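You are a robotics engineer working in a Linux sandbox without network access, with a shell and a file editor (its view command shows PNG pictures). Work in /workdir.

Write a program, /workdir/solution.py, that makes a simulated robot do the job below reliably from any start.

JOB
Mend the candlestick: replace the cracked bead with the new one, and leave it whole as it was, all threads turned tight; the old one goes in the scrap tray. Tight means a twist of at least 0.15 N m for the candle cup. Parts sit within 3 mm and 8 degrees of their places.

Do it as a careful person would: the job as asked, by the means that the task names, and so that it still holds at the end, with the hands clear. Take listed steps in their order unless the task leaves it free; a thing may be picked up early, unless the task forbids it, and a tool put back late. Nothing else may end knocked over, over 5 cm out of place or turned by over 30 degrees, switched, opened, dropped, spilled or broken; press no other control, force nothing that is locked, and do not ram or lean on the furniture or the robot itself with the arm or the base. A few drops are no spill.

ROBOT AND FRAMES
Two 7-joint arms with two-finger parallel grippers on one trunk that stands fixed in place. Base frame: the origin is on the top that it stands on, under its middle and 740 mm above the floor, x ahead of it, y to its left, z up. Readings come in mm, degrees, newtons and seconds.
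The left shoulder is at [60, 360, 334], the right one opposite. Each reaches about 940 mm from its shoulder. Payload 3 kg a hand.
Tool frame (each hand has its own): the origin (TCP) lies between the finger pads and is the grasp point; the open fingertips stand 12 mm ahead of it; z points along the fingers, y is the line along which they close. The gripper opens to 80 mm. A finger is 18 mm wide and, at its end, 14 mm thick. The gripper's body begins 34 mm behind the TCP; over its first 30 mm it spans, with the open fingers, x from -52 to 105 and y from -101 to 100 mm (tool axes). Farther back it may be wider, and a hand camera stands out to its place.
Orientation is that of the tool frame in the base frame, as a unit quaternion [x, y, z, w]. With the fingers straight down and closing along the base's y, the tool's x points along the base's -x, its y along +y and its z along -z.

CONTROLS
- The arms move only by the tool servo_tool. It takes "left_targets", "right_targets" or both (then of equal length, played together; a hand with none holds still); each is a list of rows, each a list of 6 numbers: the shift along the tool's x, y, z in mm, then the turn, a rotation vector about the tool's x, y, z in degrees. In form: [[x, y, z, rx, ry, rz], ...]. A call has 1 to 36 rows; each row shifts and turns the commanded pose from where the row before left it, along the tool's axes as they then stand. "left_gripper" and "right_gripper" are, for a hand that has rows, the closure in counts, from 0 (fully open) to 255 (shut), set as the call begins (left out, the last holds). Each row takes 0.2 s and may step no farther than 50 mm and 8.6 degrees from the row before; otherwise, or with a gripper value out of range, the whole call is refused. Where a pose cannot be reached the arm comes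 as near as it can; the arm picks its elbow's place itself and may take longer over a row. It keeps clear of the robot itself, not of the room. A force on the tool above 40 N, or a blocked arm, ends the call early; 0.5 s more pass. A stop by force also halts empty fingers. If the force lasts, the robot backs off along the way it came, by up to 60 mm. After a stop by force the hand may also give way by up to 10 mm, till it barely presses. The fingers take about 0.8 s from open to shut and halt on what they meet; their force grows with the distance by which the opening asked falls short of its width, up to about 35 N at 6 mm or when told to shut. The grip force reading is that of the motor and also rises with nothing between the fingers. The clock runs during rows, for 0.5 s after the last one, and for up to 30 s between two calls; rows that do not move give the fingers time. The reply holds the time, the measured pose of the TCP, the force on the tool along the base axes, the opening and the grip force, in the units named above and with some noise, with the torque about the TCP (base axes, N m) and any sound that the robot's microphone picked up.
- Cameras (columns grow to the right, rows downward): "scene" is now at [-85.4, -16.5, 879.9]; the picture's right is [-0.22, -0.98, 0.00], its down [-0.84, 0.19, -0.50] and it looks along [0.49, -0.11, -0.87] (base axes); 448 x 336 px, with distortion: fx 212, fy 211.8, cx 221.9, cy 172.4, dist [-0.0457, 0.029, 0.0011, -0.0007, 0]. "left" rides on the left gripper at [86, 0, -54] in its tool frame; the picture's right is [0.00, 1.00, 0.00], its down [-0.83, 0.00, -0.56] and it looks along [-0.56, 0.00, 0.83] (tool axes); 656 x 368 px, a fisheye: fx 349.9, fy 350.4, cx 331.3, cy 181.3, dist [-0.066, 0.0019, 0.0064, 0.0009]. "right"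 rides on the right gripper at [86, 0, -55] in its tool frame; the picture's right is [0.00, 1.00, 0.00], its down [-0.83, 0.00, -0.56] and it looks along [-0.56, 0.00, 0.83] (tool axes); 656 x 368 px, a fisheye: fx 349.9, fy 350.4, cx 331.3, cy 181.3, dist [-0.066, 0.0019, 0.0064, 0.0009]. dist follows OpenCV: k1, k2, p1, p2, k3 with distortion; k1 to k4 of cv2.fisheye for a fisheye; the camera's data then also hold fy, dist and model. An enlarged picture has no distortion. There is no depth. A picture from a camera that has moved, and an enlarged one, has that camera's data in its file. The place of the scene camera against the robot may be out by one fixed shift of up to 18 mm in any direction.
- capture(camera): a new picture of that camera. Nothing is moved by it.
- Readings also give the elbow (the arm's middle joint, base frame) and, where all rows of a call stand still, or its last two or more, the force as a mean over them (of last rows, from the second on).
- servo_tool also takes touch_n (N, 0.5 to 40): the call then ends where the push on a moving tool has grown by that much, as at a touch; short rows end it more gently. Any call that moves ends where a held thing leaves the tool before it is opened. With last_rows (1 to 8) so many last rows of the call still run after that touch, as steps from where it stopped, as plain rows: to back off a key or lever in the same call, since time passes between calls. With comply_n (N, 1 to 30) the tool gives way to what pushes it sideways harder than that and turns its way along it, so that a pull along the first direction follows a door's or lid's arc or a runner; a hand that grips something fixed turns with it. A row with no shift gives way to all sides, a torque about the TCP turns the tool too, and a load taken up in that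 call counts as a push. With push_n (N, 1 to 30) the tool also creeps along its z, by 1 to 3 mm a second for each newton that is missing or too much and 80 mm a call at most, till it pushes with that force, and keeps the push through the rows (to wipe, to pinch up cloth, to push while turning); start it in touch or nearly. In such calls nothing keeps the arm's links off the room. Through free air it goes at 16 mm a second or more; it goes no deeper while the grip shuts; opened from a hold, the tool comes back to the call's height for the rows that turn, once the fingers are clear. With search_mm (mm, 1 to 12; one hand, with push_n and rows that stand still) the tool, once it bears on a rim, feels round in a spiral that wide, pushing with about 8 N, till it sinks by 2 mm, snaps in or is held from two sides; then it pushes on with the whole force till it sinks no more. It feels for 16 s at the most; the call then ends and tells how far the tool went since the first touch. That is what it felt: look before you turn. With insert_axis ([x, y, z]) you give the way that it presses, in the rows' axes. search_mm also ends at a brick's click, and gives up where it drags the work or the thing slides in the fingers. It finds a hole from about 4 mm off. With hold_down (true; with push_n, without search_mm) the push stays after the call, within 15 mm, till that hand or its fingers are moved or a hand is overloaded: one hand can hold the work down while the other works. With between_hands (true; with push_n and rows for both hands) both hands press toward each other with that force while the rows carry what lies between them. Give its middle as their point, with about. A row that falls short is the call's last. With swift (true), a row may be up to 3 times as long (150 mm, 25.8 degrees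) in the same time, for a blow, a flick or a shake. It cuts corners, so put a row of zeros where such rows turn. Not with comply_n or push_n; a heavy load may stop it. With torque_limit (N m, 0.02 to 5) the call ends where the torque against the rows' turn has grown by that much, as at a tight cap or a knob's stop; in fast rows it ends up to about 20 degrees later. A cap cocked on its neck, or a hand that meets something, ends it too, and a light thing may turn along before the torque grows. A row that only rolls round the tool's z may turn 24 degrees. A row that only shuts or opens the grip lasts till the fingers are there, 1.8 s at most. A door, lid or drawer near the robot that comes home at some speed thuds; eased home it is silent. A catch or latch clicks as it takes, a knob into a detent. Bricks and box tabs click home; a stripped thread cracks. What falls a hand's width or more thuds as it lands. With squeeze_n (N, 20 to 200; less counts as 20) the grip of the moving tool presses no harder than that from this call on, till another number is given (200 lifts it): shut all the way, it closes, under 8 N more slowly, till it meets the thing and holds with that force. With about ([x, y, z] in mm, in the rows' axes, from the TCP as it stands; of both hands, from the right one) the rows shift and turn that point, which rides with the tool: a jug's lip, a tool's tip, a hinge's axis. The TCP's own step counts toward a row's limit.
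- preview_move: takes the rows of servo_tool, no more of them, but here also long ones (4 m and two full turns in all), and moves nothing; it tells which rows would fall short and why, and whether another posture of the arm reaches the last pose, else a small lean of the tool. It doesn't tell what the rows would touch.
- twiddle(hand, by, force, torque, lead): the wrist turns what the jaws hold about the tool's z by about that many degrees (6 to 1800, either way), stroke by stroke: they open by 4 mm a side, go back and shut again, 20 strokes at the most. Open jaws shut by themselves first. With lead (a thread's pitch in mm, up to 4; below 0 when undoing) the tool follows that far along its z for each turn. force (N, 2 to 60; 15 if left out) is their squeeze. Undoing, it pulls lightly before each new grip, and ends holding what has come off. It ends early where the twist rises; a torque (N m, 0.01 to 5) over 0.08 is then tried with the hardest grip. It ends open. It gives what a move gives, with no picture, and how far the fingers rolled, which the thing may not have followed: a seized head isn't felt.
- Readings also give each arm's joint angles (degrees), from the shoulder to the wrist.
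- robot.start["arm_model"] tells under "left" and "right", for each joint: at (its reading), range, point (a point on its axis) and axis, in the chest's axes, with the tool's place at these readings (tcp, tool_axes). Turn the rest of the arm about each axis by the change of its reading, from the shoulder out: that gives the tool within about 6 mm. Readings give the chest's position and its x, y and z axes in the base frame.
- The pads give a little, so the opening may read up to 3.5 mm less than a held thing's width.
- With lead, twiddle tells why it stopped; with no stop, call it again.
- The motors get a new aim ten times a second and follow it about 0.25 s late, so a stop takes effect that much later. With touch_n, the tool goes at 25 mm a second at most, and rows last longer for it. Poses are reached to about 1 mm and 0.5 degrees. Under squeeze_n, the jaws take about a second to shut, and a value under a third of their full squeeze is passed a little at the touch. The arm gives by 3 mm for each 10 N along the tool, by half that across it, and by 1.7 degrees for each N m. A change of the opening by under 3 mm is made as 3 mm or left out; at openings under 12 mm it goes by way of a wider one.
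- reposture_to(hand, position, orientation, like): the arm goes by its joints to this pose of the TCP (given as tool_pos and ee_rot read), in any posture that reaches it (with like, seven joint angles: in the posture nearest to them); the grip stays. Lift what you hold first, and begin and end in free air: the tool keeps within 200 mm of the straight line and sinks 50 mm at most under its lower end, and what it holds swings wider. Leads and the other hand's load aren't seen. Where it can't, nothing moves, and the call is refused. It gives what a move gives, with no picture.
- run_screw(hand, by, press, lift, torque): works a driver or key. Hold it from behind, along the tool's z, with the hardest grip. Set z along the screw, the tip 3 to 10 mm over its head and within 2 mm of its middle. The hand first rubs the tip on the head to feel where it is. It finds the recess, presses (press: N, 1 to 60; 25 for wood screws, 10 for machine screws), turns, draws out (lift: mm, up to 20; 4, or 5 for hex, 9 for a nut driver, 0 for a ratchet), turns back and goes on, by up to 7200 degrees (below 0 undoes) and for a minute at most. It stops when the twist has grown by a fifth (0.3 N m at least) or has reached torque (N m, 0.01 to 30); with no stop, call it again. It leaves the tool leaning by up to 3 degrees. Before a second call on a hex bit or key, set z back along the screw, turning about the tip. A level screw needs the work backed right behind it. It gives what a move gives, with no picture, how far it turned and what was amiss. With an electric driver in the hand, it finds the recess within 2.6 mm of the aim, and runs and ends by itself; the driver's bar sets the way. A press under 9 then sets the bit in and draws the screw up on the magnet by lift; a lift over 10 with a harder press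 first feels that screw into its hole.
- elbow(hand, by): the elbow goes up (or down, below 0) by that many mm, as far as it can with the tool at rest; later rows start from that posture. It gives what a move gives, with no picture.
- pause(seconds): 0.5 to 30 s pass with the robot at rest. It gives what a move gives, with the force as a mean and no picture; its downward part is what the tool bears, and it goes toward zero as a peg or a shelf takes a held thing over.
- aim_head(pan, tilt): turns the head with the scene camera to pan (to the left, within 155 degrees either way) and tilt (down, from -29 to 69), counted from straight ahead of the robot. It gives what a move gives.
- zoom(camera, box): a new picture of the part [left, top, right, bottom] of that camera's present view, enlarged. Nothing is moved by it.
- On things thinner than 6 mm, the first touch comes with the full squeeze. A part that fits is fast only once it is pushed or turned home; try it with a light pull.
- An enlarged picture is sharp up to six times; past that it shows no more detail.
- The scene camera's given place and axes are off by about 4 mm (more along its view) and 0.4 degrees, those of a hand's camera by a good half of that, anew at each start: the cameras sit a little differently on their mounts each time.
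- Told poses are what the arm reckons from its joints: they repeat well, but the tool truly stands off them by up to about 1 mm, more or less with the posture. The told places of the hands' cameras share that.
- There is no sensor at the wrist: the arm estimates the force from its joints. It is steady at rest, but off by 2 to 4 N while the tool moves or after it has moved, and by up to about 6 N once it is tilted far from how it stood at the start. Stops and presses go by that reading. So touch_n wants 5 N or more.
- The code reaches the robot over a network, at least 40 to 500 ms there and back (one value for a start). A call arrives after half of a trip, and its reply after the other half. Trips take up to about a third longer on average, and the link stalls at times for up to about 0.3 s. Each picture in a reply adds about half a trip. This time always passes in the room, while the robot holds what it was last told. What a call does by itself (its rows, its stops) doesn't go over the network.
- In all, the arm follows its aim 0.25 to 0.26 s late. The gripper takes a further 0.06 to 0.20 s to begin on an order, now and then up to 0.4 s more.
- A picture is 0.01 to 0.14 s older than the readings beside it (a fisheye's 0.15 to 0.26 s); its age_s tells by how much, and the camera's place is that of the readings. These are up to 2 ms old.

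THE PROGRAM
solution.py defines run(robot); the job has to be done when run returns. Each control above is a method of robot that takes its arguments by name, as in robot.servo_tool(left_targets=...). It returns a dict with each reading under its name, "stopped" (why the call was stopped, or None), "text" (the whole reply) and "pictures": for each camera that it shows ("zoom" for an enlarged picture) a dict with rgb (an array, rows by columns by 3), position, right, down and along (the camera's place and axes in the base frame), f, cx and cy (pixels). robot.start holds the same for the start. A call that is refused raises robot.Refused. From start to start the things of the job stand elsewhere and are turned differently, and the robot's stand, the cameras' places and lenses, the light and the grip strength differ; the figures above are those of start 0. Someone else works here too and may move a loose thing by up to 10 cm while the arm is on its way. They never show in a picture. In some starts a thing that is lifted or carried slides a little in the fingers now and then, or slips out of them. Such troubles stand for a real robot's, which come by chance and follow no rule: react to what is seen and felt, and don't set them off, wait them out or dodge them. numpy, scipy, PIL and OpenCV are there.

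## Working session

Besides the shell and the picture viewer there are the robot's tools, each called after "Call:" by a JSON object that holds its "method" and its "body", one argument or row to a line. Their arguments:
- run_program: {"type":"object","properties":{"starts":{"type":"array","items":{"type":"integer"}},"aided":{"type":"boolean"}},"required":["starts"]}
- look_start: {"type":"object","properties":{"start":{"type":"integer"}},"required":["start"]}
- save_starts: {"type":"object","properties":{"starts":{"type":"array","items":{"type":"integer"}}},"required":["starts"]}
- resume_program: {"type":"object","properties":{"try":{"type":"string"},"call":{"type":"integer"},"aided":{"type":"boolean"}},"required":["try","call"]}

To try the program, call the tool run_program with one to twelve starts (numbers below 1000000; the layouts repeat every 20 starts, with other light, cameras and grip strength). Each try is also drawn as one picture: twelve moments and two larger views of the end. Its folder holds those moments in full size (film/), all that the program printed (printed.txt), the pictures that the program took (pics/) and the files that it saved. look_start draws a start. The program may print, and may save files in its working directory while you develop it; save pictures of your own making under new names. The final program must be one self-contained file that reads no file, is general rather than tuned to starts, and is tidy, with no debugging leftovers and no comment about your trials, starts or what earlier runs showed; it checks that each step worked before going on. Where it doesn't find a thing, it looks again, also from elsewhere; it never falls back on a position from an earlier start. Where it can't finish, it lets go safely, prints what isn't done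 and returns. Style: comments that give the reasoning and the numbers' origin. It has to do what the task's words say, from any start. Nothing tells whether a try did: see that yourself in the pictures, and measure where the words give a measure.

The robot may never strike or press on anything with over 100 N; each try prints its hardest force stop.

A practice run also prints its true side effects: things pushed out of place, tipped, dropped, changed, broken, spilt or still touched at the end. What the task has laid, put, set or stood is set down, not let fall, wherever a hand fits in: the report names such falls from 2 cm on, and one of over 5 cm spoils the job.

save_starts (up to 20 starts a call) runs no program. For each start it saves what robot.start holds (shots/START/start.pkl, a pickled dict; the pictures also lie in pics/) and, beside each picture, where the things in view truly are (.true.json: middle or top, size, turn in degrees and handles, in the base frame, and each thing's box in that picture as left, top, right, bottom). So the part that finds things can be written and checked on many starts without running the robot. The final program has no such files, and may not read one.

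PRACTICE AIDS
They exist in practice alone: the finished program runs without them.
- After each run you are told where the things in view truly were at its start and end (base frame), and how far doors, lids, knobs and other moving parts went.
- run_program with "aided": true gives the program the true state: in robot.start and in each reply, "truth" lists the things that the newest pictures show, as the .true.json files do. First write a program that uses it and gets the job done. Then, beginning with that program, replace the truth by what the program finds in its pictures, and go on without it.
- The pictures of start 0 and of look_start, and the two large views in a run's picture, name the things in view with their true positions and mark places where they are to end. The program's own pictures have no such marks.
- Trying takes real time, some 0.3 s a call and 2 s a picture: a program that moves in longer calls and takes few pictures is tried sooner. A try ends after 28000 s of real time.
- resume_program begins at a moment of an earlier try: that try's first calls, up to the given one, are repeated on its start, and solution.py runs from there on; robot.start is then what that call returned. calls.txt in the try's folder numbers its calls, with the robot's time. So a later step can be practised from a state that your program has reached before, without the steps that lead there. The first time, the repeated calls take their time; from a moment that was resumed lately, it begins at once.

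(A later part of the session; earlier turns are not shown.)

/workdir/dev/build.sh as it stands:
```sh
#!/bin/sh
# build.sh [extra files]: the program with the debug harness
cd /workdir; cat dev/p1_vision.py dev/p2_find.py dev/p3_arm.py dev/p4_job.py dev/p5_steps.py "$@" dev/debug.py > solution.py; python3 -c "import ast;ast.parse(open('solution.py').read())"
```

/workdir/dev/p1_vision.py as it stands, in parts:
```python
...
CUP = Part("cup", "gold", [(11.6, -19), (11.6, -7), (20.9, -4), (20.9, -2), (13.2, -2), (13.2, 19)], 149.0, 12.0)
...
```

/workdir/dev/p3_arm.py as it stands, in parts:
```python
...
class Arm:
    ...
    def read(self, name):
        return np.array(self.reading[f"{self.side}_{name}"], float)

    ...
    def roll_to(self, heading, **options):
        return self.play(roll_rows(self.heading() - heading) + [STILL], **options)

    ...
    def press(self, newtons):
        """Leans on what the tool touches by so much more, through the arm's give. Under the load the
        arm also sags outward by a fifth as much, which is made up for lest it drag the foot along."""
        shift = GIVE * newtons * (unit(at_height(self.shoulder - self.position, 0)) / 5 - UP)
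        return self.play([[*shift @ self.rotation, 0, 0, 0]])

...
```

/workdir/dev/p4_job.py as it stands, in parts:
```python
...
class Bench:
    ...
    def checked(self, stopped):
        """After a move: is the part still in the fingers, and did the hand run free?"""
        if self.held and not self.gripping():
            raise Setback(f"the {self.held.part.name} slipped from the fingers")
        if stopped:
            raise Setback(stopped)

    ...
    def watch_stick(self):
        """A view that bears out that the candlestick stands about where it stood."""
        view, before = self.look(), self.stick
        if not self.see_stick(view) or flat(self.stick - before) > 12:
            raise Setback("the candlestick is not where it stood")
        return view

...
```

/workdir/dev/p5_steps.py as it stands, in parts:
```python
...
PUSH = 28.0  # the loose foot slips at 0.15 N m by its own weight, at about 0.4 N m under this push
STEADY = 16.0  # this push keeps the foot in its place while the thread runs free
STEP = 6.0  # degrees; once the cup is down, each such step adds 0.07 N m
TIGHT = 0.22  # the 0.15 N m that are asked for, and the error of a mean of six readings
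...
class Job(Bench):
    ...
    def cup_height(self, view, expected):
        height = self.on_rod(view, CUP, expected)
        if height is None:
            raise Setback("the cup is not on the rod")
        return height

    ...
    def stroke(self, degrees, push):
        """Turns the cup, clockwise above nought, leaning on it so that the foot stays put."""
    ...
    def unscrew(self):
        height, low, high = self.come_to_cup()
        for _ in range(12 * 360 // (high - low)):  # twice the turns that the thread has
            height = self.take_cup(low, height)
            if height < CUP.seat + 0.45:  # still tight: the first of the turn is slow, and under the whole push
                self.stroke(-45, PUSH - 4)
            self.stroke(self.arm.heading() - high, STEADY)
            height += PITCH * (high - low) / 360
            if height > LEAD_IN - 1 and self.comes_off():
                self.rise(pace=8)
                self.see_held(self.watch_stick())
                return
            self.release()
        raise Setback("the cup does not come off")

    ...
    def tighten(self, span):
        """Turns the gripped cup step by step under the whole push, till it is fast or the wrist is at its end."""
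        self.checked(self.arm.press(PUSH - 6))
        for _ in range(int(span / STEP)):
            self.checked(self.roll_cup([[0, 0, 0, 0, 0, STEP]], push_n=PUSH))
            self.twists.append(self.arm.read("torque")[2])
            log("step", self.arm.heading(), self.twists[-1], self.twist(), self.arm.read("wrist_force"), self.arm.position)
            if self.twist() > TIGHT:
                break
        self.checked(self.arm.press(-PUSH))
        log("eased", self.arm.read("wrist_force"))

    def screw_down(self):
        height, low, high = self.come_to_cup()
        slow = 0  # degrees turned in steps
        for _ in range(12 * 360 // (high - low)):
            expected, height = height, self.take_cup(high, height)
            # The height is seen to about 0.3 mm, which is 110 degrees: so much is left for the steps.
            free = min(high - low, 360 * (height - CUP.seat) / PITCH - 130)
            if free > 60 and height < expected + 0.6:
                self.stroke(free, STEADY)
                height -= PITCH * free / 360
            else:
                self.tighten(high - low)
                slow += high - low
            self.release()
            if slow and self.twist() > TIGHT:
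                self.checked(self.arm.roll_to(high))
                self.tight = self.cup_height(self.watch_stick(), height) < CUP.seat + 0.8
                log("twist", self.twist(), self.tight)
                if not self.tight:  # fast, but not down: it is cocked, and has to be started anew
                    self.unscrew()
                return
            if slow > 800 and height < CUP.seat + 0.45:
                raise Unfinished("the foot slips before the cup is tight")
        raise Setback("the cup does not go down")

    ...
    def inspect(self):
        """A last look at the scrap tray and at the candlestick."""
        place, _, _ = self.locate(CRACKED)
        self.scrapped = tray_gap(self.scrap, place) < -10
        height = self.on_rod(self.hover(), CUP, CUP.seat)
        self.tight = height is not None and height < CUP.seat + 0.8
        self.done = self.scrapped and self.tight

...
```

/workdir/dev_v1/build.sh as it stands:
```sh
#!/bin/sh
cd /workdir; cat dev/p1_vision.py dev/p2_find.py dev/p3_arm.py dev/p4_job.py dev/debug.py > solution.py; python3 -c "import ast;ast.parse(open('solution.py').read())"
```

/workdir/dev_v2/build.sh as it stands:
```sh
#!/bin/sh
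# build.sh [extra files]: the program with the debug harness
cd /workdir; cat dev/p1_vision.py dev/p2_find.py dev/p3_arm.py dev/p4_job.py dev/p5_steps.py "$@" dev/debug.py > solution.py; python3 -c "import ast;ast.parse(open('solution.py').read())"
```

```bash
cd /workdir && cat > dev/ed.py <<'EOF'
def sub(p, old, new):
    p='/workdir/dev/'+p; s=open(p).read(); assert s.count(old)==1, (p, old[:60], s.count(old)); open(p,'w').write(s.replace(old,new))
def between(p, a, b, new):
    p='/workdir/dev/'+p; s=open(p).read(); i=s.index(a); j=s.index(b,i); open(p,'w').write(s[:i]+new+s[j:])
EOF
python3 - <<'EOF'
exec(open('/workdir/dev/ed.py').read())
p='p5_steps.py'
sub(p,"STEADY = 16.0  # this push keeps the foot in its place while the thread runs free\n","FIRM = 22.0  # the most that is pressed without feedback: in a stiff posture it comes to 32 N\nSTEADY = 16.0  # this push keeps the foot in its place while the thread runs free\n")
sub(p,"""            if height < CUP.seat + 0.45:  # still tight: the first of the turn is slow, and under the whole push
                self.stroke(-45, PUSH - 4)""","""            if height < CUP.seat + 1:  # it may still be tight, so the turn begins slowly and under a firm push
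                self.stroke(-45, FIRM)""")
sub(p,"self.arm.press(PUSH - 6)","self.arm.press(FIRM)")
sub(p,"""                self.checked(self.arm.roll_to(high))
                self.tight = self.cup_height(self.watch_stick(), height) < CUP.seat + 0.8""","""                self.tight = self.cup_height(self.watch_stick(), height) < CUP.seat + 2""")
sub(p,"self.tight = height is not None and height < CUP.seat + 0.8","self.tight = height is not None and height < CUP.seat + 2")
EOF
sh dev/build.sh
```

```text
(no output)
```

Call:
{"method": "run_program", "body": {
  "starts": [4,5,6,7,8,9,10,11,12,16,17,19],
  "aided": true
}}

```text
start 4: the program ran to its end; ended at 495 s after 407 calls; force stops 0; side effects: none; picture: runs/016_start4/film.png
truly, at the start (base frame, mm): candlestick foot middle [282.0, -28.0, 70.0], turned 87.0 degrees; large teal bead middle [282.0, -28.0, 41.0], turned 87.0 degrees; large cream bead middle [282.0, -28.0, 66.0], turned 87.0 degrees; new bead middle [256.0, -348.0, 20.0], turned 68.0 degrees; large yellow bead middle [282.0, -28.0, 118.0], turned 87.0 degrees; candle cup middle [282.0, -28.0, 149.0], turned 87.0 degrees; cracked bead middle [282.0, -28.0, 90.0], turned 87.0 degrees; scrap top [225.0, 179.0, 4.0], turned 91.0 degrees; spares tray middle [256.0, -348.0, 11.0], turned 68.0 degrees
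truly, at the end (base frame, mm): candlestick foot middle [282.0, -23.0, 70.0], turned 85.0 degrees; large teal bead middle [283.0, -23.0, 41.0], turned 85.0 degrees; large cream bead middle [283.0, -23.0, 66.0], turned 84.0 degrees; new bead middle [283.0, -22.0, 90.0], turned 79.0 degrees; large yellow bead middle [282.0, -23.0, 118.0], turned 48.0 degrees; candle cup middle [282.0, -23.0, 149.0], turned -9.0 degrees; cracked bead middle [224.0, 179.0, 20.0], turned 48.0 degrees; scrap top [225.0, 179.0, 4.0], turned 91.0 degrees; scrap tray middle [225.0, 179.0, 11.0], turned 91.0 degrees; spares tray middle [256.0, -348.0, 11.0], turned 68.0 degrees
Setback: the yellow bead is not where it lay
The candlestick is mended.
cpu 8.4

start 5: the program ran to its end; ended at 435 s after 380 calls; force stops 0; side effects: none; picture: runs/016_start5/film.png
truly, at the start (base frame, mm): candlestick foot middle [224.0, -85.0, 70.0], turned 90.0 degrees; large teal bead middle [224.0, -85.0, 41.0], turned 90.0 degrees; large cream bead middle [224.0, -85.0, 66.0], turned 90.0 degrees; new bead middle [322.0, -327.0, 20.0], turned 82.0 degrees; large yellow bead middle [224.0, -85.0, 118.0], turned 90.0 degrees; candle cup middle [224.0, -85.0, 149.0], turned 90.0 degrees; cracked bead middle [224.0, -85.0, 90.0], turned 90.0 degrees; scrap top [361.0, 142.0, 4.0], turned 102.0 degrees; spares tray middle [322.0, -327.0, 11.0], turned 82.0 degrees
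truly, at the end (base frame, mm): candlestick foot middle [227.0, -88.0, 70.0], turned 86.0 degrees; large teal bead middle [226.0, -89.0, 41.0], turned 86.0 degrees; large cream bead middle [226.0, -89.0, 66.0], turned 85.0 degrees; new bead middle [226.0, -88.0, 90.0], turned 65.0 degrees; large yellow bead middle [226.0, -88.0, 118.0], turned 5.0 degrees; candle cup middle [227.0, -88.0, 149.0], turned 84.0 degrees; cracked bead middle [372.0, 139.0, 20.0], turned 135.0 degrees; scrap top [361.0, 142.0, 4.0], turned 102.0 degrees; spares tray middle [322.0, -327.0, 11.0], turned 82.0 degrees; scrap tray middle [361.0, 142.0, 11.0], turned 102.0 degrees
The candlestick is mended.
cpu 8.3

start 6: the program ran to its end; ended at 561 s after 464 calls; force stops 0; side effects: none; picture: runs/016_start6/film.png
truly, at the start (base frame, mm): candlestick foot middle [209.0, -52.0, 70.0], turned 115.0 degrees; large teal bead middle [209.0, -52.0, 41.0], turned 115.0 degrees; new bead middle [237.0, -235.0, 20.0], turned 108.0 degrees; candle cup middle [209.0, -52.0, 149.0], turned 115.0 degrees; cracked bead middle [209.0, -52.0, 90.0], turned 115.0 degrees; scrap top [230.0, 224.0, 4.0], turned 58.0 degrees
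truly, at the end (base frame, mm): candlestick foot middle [206.0, -54.0, 70.0], turned 113.0 degrees; large teal bead middle [206.0, -54.0, 41.0], turned 113.0 degrees; large cream bead middle [206.0, -54.0, 66.0], turned 112.0 degrees; new bead middle [207.0, -55.0, 90.0], turned 112.0 degrees; large yellow bead middle [206.0, -54.0, 118.0], turned 126.0 degrees; candle cup middle [206.0, -54.0, 149.0], turned -122.0 degrees; cracked bead middle [231.0, 225.0, 20.0], turned 116.0 degrees; scrap top [229.0, 224.0, 4.0], turned 58.0 degrees; spares tray middle [237.0, -235.0, 11.0], turned 108.0 degrees; scrap tray middle [229.0, 224.0, 11.0], turned 58.0 degrees
Setback: the cracked bead slipped from the fingers
Setback: the cup slipped from the fingers
The candlestick is mended.
cpu 16.5

start 7: the program ran to its end; ended at 635 s after 378 calls; force stops 0; side effects: none; picture: runs/016_start7/film.png
truly, at the start (base frame, mm): candlestick foot middle [285.0, -96.0, 70.0], turned 131.0 degrees; large teal bead middle [285.0, -96.0, 41.0], turned 131.0 degrees; large cream bead middle [285.0, -96.0, 66.0], turned 131.0 degrees; new bead middle [374.0, -309.0, 20.0], turned 100.0 degrees; large yellow bead middle [285.0, -96.0, 118.0], turned 131.0 degrees; candle cup middle [285.0, -96.0, 149.0], turned 131.0 degrees; cracked bead middle [285.0, -96.0, 90.0], turned 131.0 degrees; scrap top [278.0, 153.0, 4.0], turned 79.0 degrees; spares tray middle [374.0, -309.0, 11.0], turned 100.0 degrees; scrap tray middle [278.0, 153.0, 11.0], turned 79.0 degrees
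truly, at the end (base frame, mm): candlestick foot middle [276.0, -96.0, 70.0], turned 126.0 degrees; large teal bead middle [276.0, -96.0, 41.0], turned 125.0 degrees; large cream bead middle [276.0, -96.0, 66.0], turned 125.0 degrees; new bead middle [275.0, -96.0, 90.0], turned 92.0 degrees; large yellow bead middle [275.0, -96.0, 118.0], turned 113.0 degrees; candle cup middle [276.0, -96.0, 149.0], turned 77.0 degrees; cracked bead middle [288.0, 158.0, 20.0], turned 130.0 degrees; scrap top [278.0, 153.0, 4.0], turned 79.0 degrees; spares tray middle [374.0, -309.0, 11.0], turned 100.0 degrees; scrap tray middle [278.0, 153.0, 11.0], turned 79.0 degrees
The candlestick is mended.
cpu 8.8

start 8: the program ran to its end; ended at 624 s after 402 calls; force stops 0; side effects: none; picture: runs/016_start8/film.png
truly, at the start (base frame, mm): candlestick foot middle [243.0, -130.0, 70.0], turned 102.0 degrees; large teal bead middle [243.0, -130.0, 41.0], turned 102.0 degrees; large cream bead middle [243.0, -130.0, 66.0], turned 102.0 degrees; new bead middle [352.0, -317.0, 20.0], turned 105.0 degrees; large yellow bead middle [243.0, -130.0, 118.0], turned 102.0 degrees; candle cup middle [243.0, -130.0, 149.0], turned 102.0 degrees; cracked bead middle [243.0, -130.0, 90.0], turned 102.0 degrees; scrap top [348.0, 145.0, 4.0], turned 58.0 degrees; spares tray middle [352.0, -317.0, 11.0], turned 105.0 degrees; scrap tray middle [348.0, 145.0, 11.0], turned 58.0 degrees
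truly, at the end (base frame, mm): candlestick foot middle [240.0, -128.0, 70.0], turned 100.0 degrees; large teal bead middle [240.0, -129.0, 41.0], turned 99.0 degrees; large cream bead middle [240.0, -129.0, 66.0], turned 99.0 degrees; new bead middle [240.0, -129.0, 90.0], turned 98.0 degrees; large yellow bead middle [240.0, -129.0, 118.0], turned 98.0 degrees; candle cup middle [240.0, -128.0, 149.0], turned 40.0 degrees; cracked bead middle [357.0, 149.0, 20.0], turned 92.0 degrees; scrap top [348.0, 145.0, 4.0], turned 58.0 degrees; spares tray middle [352.0, -317.0, 11.0], turned 105.0 degrees; scrap tray middle [348.0, 145.0, 11.0], turned 58.0 degrees
Setback: the new bead is not where it lay
The candlestick is mended.
cpu 8.9

start 9: the program ran to its end; ended at 463 s after 436 calls; force stops 0; side effects: none; picture: runs/016_start9/film.png
truly, at the start (base frame, mm): candlestick foot middle [334.0, -56.0, 70.0], turned 89.0 degrees; large teal bead middle [334.0, -56.0, 41.0], turned 89.0 degrees; large cream bead middle [334.0, -56.0, 66.0], turned 89.0 degrees; new bead middle [296.0, -361.0, 20.0], turned 105.0 degrees; large yellow bead middle [334.0, -56.0, 118.0], turned 89.0 degrees; candle cup middle [334.0, -56.0, 149.0], turned 89.0 degrees; cracked bead middle [334.0, -56.0, 90.0], turned 89.0 degrees; scrap top [296.0, 120.0, 4.0], turned 90.0 degrees; spares tray middle [296.0, -361.0, 11.0], turned 105.0 degrees
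truly, at the end (base frame, mm): candlestick foot middle [342.0, -55.0, 70.0], turned 84.0 degrees; large teal bead middle [343.0, -56.0, 41.0], turned 84.0 degrees; large cream bead middle [343.0, -56.0, 66.0], turned 84.0 degrees; new bead middle [342.0, -55.0, 90.0], turned 111.0 degrees; large yellow bead middle [342.0, -55.0, 118.0], turned 82.0 degrees; candle cup middle [342.0, -55.0, 149.0], turned -47.0 degrees; cracked bead middle [309.0, 120.0, 20.0], turned 101.0 degrees; scrap top [296.0, 120.0, 4.0], turned 90.0 degrees; scrap tray middle [296.0, 120.0, 11.0], turned 90.0 degrees; spares tray middle [296.0, -361.0, 11.0], turned 105.0 degrees
The candlestick is mended.
cpu 8.0

start 10: the program ran to its end; ended at 507 s after 403 calls; force stops 0; side effects: none; picture: runs/016_start10/film.png
truly, at the start (base frame, mm): candlestick foot middle [193.0, -4.0, 70.0], turned 77.0 degrees; large teal bead middle [193.0, -4.0, 41.0], turned 77.0 degrees; new bead middle [309.0, -300.0, 20.0], turned 98.0 degrees; candle cup middle [193.0, -4.0, 149.0], turned 77.0 degrees; cracked bead middle [193.0, -4.0, 90.0], turned 77.0 degrees; scrap top [333.0, 180.0, 4.0], turned 65.0 degrees; scrap tray middle [333.0, 180.0, 11.0], turned 65.0 degrees; spares tray middle [309.0, -300.0, 11.0], turned 98.0 degrees
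truly, at the end (base frame, mm): candlestick foot middle [195.0, -2.0, 70.0], turned 69.0 degrees; large teal bead middle [195.0, -2.0, 41.0], turned 69.0 degrees; large cream bead middle [195.0, -2.0, 66.0], turned 68.0 degrees; new bead middle [195.0, -1.0, 90.0], turned 88.0 degrees; large yellow bead middle [195.0, -1.0, 118.0], turned 69.0 degrees; candle cup middle [195.0, -2.0, 149.0], turned -2.0 degrees; cracked bead middle [340.0, 184.0, 20.0], turned 77.0 degrees; scrap top [333.0, 180.0, 4.0], turned 65.0 degrees; scrap tray middle [333.0, 180.0, 11.0], turned 65.0 degrees; spares tray middle [309.0, -300.0, 11.0], turned 98.0 degrees
The candlestick is mended.
cpu 8.1

start 11: the program ran to its end; ended at 547 s after 373 calls; force stops 0; side effects: none; picture: runs/016_start11/film.png
truly, at the start (base frame, mm): candlestick foot middle [384.0, -109.0, 70.0], turned 76.0 degrees; large teal bead middle [384.0, -109.0, 41.0], turned 76.0 degrees; large cream bead middle [384.0, -109.0, 66.0], turned 76.0 degrees; new bead middle [312.0, -283.0, 20.0], turned 93.0 degrees; large yellow bead middle [384.0, -109.0, 118.0], turned 76.0 degrees; candle cup middle [384.0, -109.0, 149.0], turned 76.0 degrees; cracked bead middle [384.0, -109.0, 90.0], turned 76.0 degrees; scrap top [317.0, 203.0, 4.0], turned 85.0 degrees; spares tray middle [312.0, -283.0, 11.0], turned 93.0 degrees; scrap tray middle [317.0, 203.0, 11.0], turned 85.0 degrees
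truly, at the end (base frame, mm): candlestick foot middle [384.0, -111.0, 70.0], turned 74.0 degrees; large teal bead middle [385.0, -111.0, 41.0], turned 73.0 degrees; large cream bead middle [385.0, -111.0, 66.0], turned 73.0 degrees; new bead middle [384.0, -112.0, 90.0], turned 101.0 degrees; large yellow bead middle [385.0, -112.0, 118.0], turned 67.0 degrees; candle cup middle [384.0, -111.0, 149.0], turned 2.0 degrees; cracked bead middle [324.0, 211.0, 20.0], turned 73.0 degrees; scrap top [317.0, 203.0, 4.0], turned 85.0 degrees; spares tray middle [312.0, -283.0, 11.0], turned 93.0 degrees; scrap tray middle [317.0, 203.0, 11.0], turned 85.0 degrees
The candlestick is mended.
cpu 7.9

start 12: the program ran to its end; ended at 588 s after 391 calls; force stops 0; side effects: none; picture: runs/016_start12/film.png
truly, at the start (base frame, mm): candlestick foot middle [225.0, -190.0, 70.0], turned 54.0 degrees; large teal bead middle [225.0, -190.0, 41.0], turned 54.0 degrees; large cream bead middle [225.0, -190.0, 66.0], turned 54.0 degrees; new bead middle [288.0, -355.0, 20.0], turned 114.0 degrees; large yellow bead middle [225.0, -190.0, 118.0], turned 54.0 degrees; candle cup middle [225.0, -190.0, 149.0], turned 54.0 degrees; cracked bead middle [225.0, -190.0, 90.0], turned 54.0 degrees; scrap top [306.0, 132.0, 4.0], turned 96.0 degrees; spares tray middle [288.0, -355.0, 11.0], turned 114.0 degrees
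truly, at the end (base frame, mm): candlestick foot middle [223.0, -188.0, 70.0], turned 52.0 degrees; large teal bead middle [223.0, -188.0, 41.0], turned 52.0 degrees; large cream bead middle [223.0, -188.0, 66.0], turned 51.0 degrees; new bead middle [223.0, -188.0, 90.0], turned 110.0 degrees; large yellow bead middle [223.0, -188.0, 118.0], turned 33.0 degrees; candle cup middle [223.0, -188.0, 149.0], turned -28.0 degrees; cracked bead middle [313.0, 138.0, 20.0], turned 86.0 degrees; scrap top [306.0, 132.0, 4.0], turned 96.0 degrees; spares tray middle [288.0, -355.0, 11.0], turned 114.0 degrees; scrap tray middle [306.0, 132.0, 11.0], turned 96.0 degrees
The candlestick is mended.
cpu 8.2

start 16: the program ran to its end; ended at 278 s after 228 calls; force stops 0; side effects: pressed on wallx- with the arm or base; picture: runs/016_start16/film.png
truly, at the start (base frame, mm): candlestick foot middle [174.0, -131.0, 70.0], turned 139.0 degrees; large teal bead middle [174.0, -131.0, 41.0], turned 139.0 degrees; large cream bead middle [174.0, -131.0, 66.0], turned 139.0 degrees; new bead middle [329.0, -274.0, 20.0], turned 103.0 degrees; large yellow bead middle [174.0, -131.0, 118.0], turned 139.0 degrees; candle cup middle [174.0, -131.0, 149.0], turned 139.0 degrees; cracked bead middle [174.0, -131.0, 90.0], turned 139.0 degrees; scrap top [266.0, 207.0, 4.0], turned 120.0 degrees; spares tray middle [329.0, -274.0, 11.0], turned 103.0 degrees
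truly, at the end (base frame, mm): candlestick foot middle [173.0, -130.0, 70.0], turned 140.0 degrees; large teal bead middle [173.0, -130.0, 41.0], turned 140.0 degrees; large cream bead middle [172.0, -130.0, 66.0], turned 140.0 degrees; new bead middle [329.0, -274.0, 20.0], turned 103.0 degrees; large yellow bead middle [290.0, -60.0, 12.0], turned 126.0 degrees; candle cup middle [210.0, 0.0, 19.0], turned 158.0 degrees; cracked bead middle [291.0, 178.0, 20.0], turned -131.0 degrees; scrap top [264.0, 207.0, 4.0], turned 119.0 degrees; scrap tray middle [264.0, 207.0, 11.0], turned 119.0 degrees
ck: stopped in row 2 (left hand): the arm was blocked (forearm on something outside); the commanded pose is now the measured one
Setback: stopped in row 2 (left hand): the arm was blocked (forearm on something outside); the commanded pose is now the measured one
Setback: stopped in row 2 (left hand): the arm was blocked (forearm on something outside); the commanded pose is now the measured one
Setback: stopped in row 13 (left hand): the arm was blocked (forearm on something outside); the commanded pose is now the measured one
Setback: stopped in row 13 (left hand): the arm was blocked (forearm on something outside); the commanded pose is now the measured one
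Setback: stopped in row 12 (left hand): the arm was blocked (forearm on something outside); the commanded pose is now the measured one
Setback: stopped in row 12 (left hand): the arm was blocked (forearm on something outside); the commanded pose is now the measured one
Setback: stopped in row 12 (left hand): the arm was blocked (forearm on something outside); the commanded pose is now the measured one
Setback: stopped in row 2 (left hand): the arm was blocked (forearm on something outside); the commanded pose is now the measured one
Setback: stopped in row 3 (left hand): the arm was blocked (forearm on something outside); the commanded pose is now the measured one
Setback: stopped in row 12 (left hand): the arm was blocked (forearm on something outside); the commanded pose is now the measured one
Setback: stopped in row 12 (left hand): the arm was blocked (forearm on something outside); the commanded pose is now the measured one
Setback: stopped in row 13 (left hand): the arm was blocked (forearm on something outside); the commanded pose is now the measured one
Setback: stopped in row 12 (left hand): the arm was blocked (forearm on something outside); the commanded pose is now the measured one
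Setback: stopped in row 12 (left hand): the arm was blocked (forearm on something outside); the commanded pose is now the measured one
Setback: stopped in row 2 (left hand): the arm was blocked (forearm on something outside); the commanded pose is now the measured one
Setback: stopped in row 2 (left hand): the arm was blocked (forearm on something outside); the commanded pose is now the measured one
Stopped, since too much has gone wrong. Not done: the new bead is not on the rod; the yellow bead is not on the rod; the cup is not on the rod; the cracked bead is not in the scrap tray; the cup is not tight.
cpu 4.0

start 17: the program ran to its end; ended at 596 s after 419 calls; force stops 0; side effects: none; picture: runs/016_start17/film.png
truly, at the start (base frame, mm): candlestick foot middle [222.0, -221.0, 70.0], turned 136.0 degrees; large teal bead middle [222.0, -221.0, 41.0], turned 136.0 degrees; large cream bead middle [222.0, -221.0, 66.0], turned 136.0 degrees; new bead middle [391.0, -300.0, 20.0], turned 112.0 degrees; large yellow bead middle [222.0, -221.0, 118.0], turned 136.0 degrees; candle cup middle [222.0, -221.0, 149.0], turned 136.0 degrees; cracked bead middle [222.0, -221.0, 90.0], turned 136.0 degrees; scrap top [326.0, 195.0, 4.0], turned 119.0 degrees; spares tray middle [391.0, -300.0, 11.0], turned 112.0 degrees
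truly, at the end (base frame, mm): candlestick foot middle [228.0, -224.0, 70.0], turned 129.0 degrees; large teal bead middle [228.0, -225.0, 41.0], turned 129.0 degrees; large cream bead middle [228.0, -225.0, 66.0], turned 129.0 degrees; new bead middle [228.0, -225.0, 90.0], turned 89.0 degrees; large yellow bead middle [228.0, -225.0, 118.0], turned 113.0 degrees; candle cup middle [228.0, -224.0, 149.0], turned 33.0 degrees; cracked bead middle [336.0, 196.0, 20.0], turned 136.0 degrees; scrap top [326.0, 195.0, 4.0], turned 119.0 degrees; spares tray middle [391.0, -300.0, 11.0], turned 112.0 degrees
Setback: stopped in row 17 (left hand): the arm was blocked (forearm on something outside); the commanded pose is now the measured one
The candlestick is mended.
cpu 8.3

start 19: the program ran to its end; ended at 506 s after 366 calls; force stops 1, the hardest at 40 N; side effects: none; picture: runs/016_start19/film.png
truly, at the start (base frame, mm): candlestick foot middle [254.0, -100.0, 70.0], turned 37.0 degrees; large teal bead middle [254.0, -100.0, 41.0], turned 37.0 degrees; large cream bead middle [254.0, -100.0, 66.0], turned 37.0 degrees; new bead middle [278.0, -341.0, 20.0], turned 100.0 degrees; candle cup middle [254.0, -100.0, 149.0], turned 37.0 degrees; cracked bead middle [254.0, -100.0, 90.0], turned 37.0 degrees; scrap top [363.0, 187.0, 4.0], turned 73.0 degrees; scrap tray middle [363.0, 187.0, 11.0], turned 73.0 degrees; spares tray middle [278.0, -341.0, 11.0], turned 100.0 degrees
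truly, at the end (base frame, mm): candlestick foot middle [256.0, -101.0, 70.0], turned 38.0 degrees; large teal bead middle [256.0, -101.0, 41.0], turned 39.0 degrees; large cream bead middle [256.0, -101.0, 66.0], turned 39.0 degrees; new bead middle [255.0, -101.0, 90.0], turned 106.0 degrees; large yellow bead middle [361.0, -186.0, 12.0], turned 33.0 degrees; candle cup middle [290.0, 30.0, 19.0], turned -40.0 degrees; cracked bead middle [373.0, 193.0, 20.0], turned 39.0 degrees; scrap top [363.0, 187.0, 4.0], turned 73.0 degrees; spares tray middle [278.0, -341.0, 11.0], turned 100.0 degrees
Setback: the yellow bead is not to be seen in the fingers
Setback: the yellow bead is not to be seen in the fingers
Setback: the yellow bead is not to be seen in the fingers
Setback: the yellow bead is not to be seen in the fingers
Setback: the yellow bead is not to be seen in the fingers
Setback: something is under the yellow bead
Setback: the yellow bead is not to be seen in the fingers
Setback: the yellow bead is not to be seen in the fingers
Setback: the yellow bead is not to be seen in the fingers
Setback: the yellow bead is not to be seen in the fingers
Setback: the yellow bead is not to be seen in the fingers
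Setback: the yellow bead is not to be seen in the fingers
Setback: the yellow bead is not to be seen in the fingers
Setback: the yellow bead is not to be seen in the fingers
Setback: the yellow bead is not to be seen in the fingers
Setback: the yellow bead is not to be seen in the fingers
Setback: something is under the yellow bead
Setback: the yellow bead is not to be seen in the fingers
Setback: the yellow bead is not to be seen in the fingers
Setback: the yellow bead is not to be seen in the fingers
Setback: the yellow bead is not to be seen in the fingers
Stopped, since too much has gone wrong. Not done: the yellow bead is not on the rod; the cup is not on the rod; the cup is not tight.
cpu 8.9
```

```bash
cd /workdir; ls; ls runs | tail -30
```

```text
dev
dev_v1
dev_v2
pics
runs
shots
solution.py
start0
005_start0
006_start0
007_start0
008_start0
009_start0
010_start0
011_start0
011_start1
011_start2
011_start3
012_start1
013_start1
013_start12
013_start17
013_start3
014_start17
015_start17
015_start3
016_start10
016_start11
016_start12
016_start16
016_start17
016_start19
016_start4
016_start5
016_start6
016_start7
016_start8
016_start9
```

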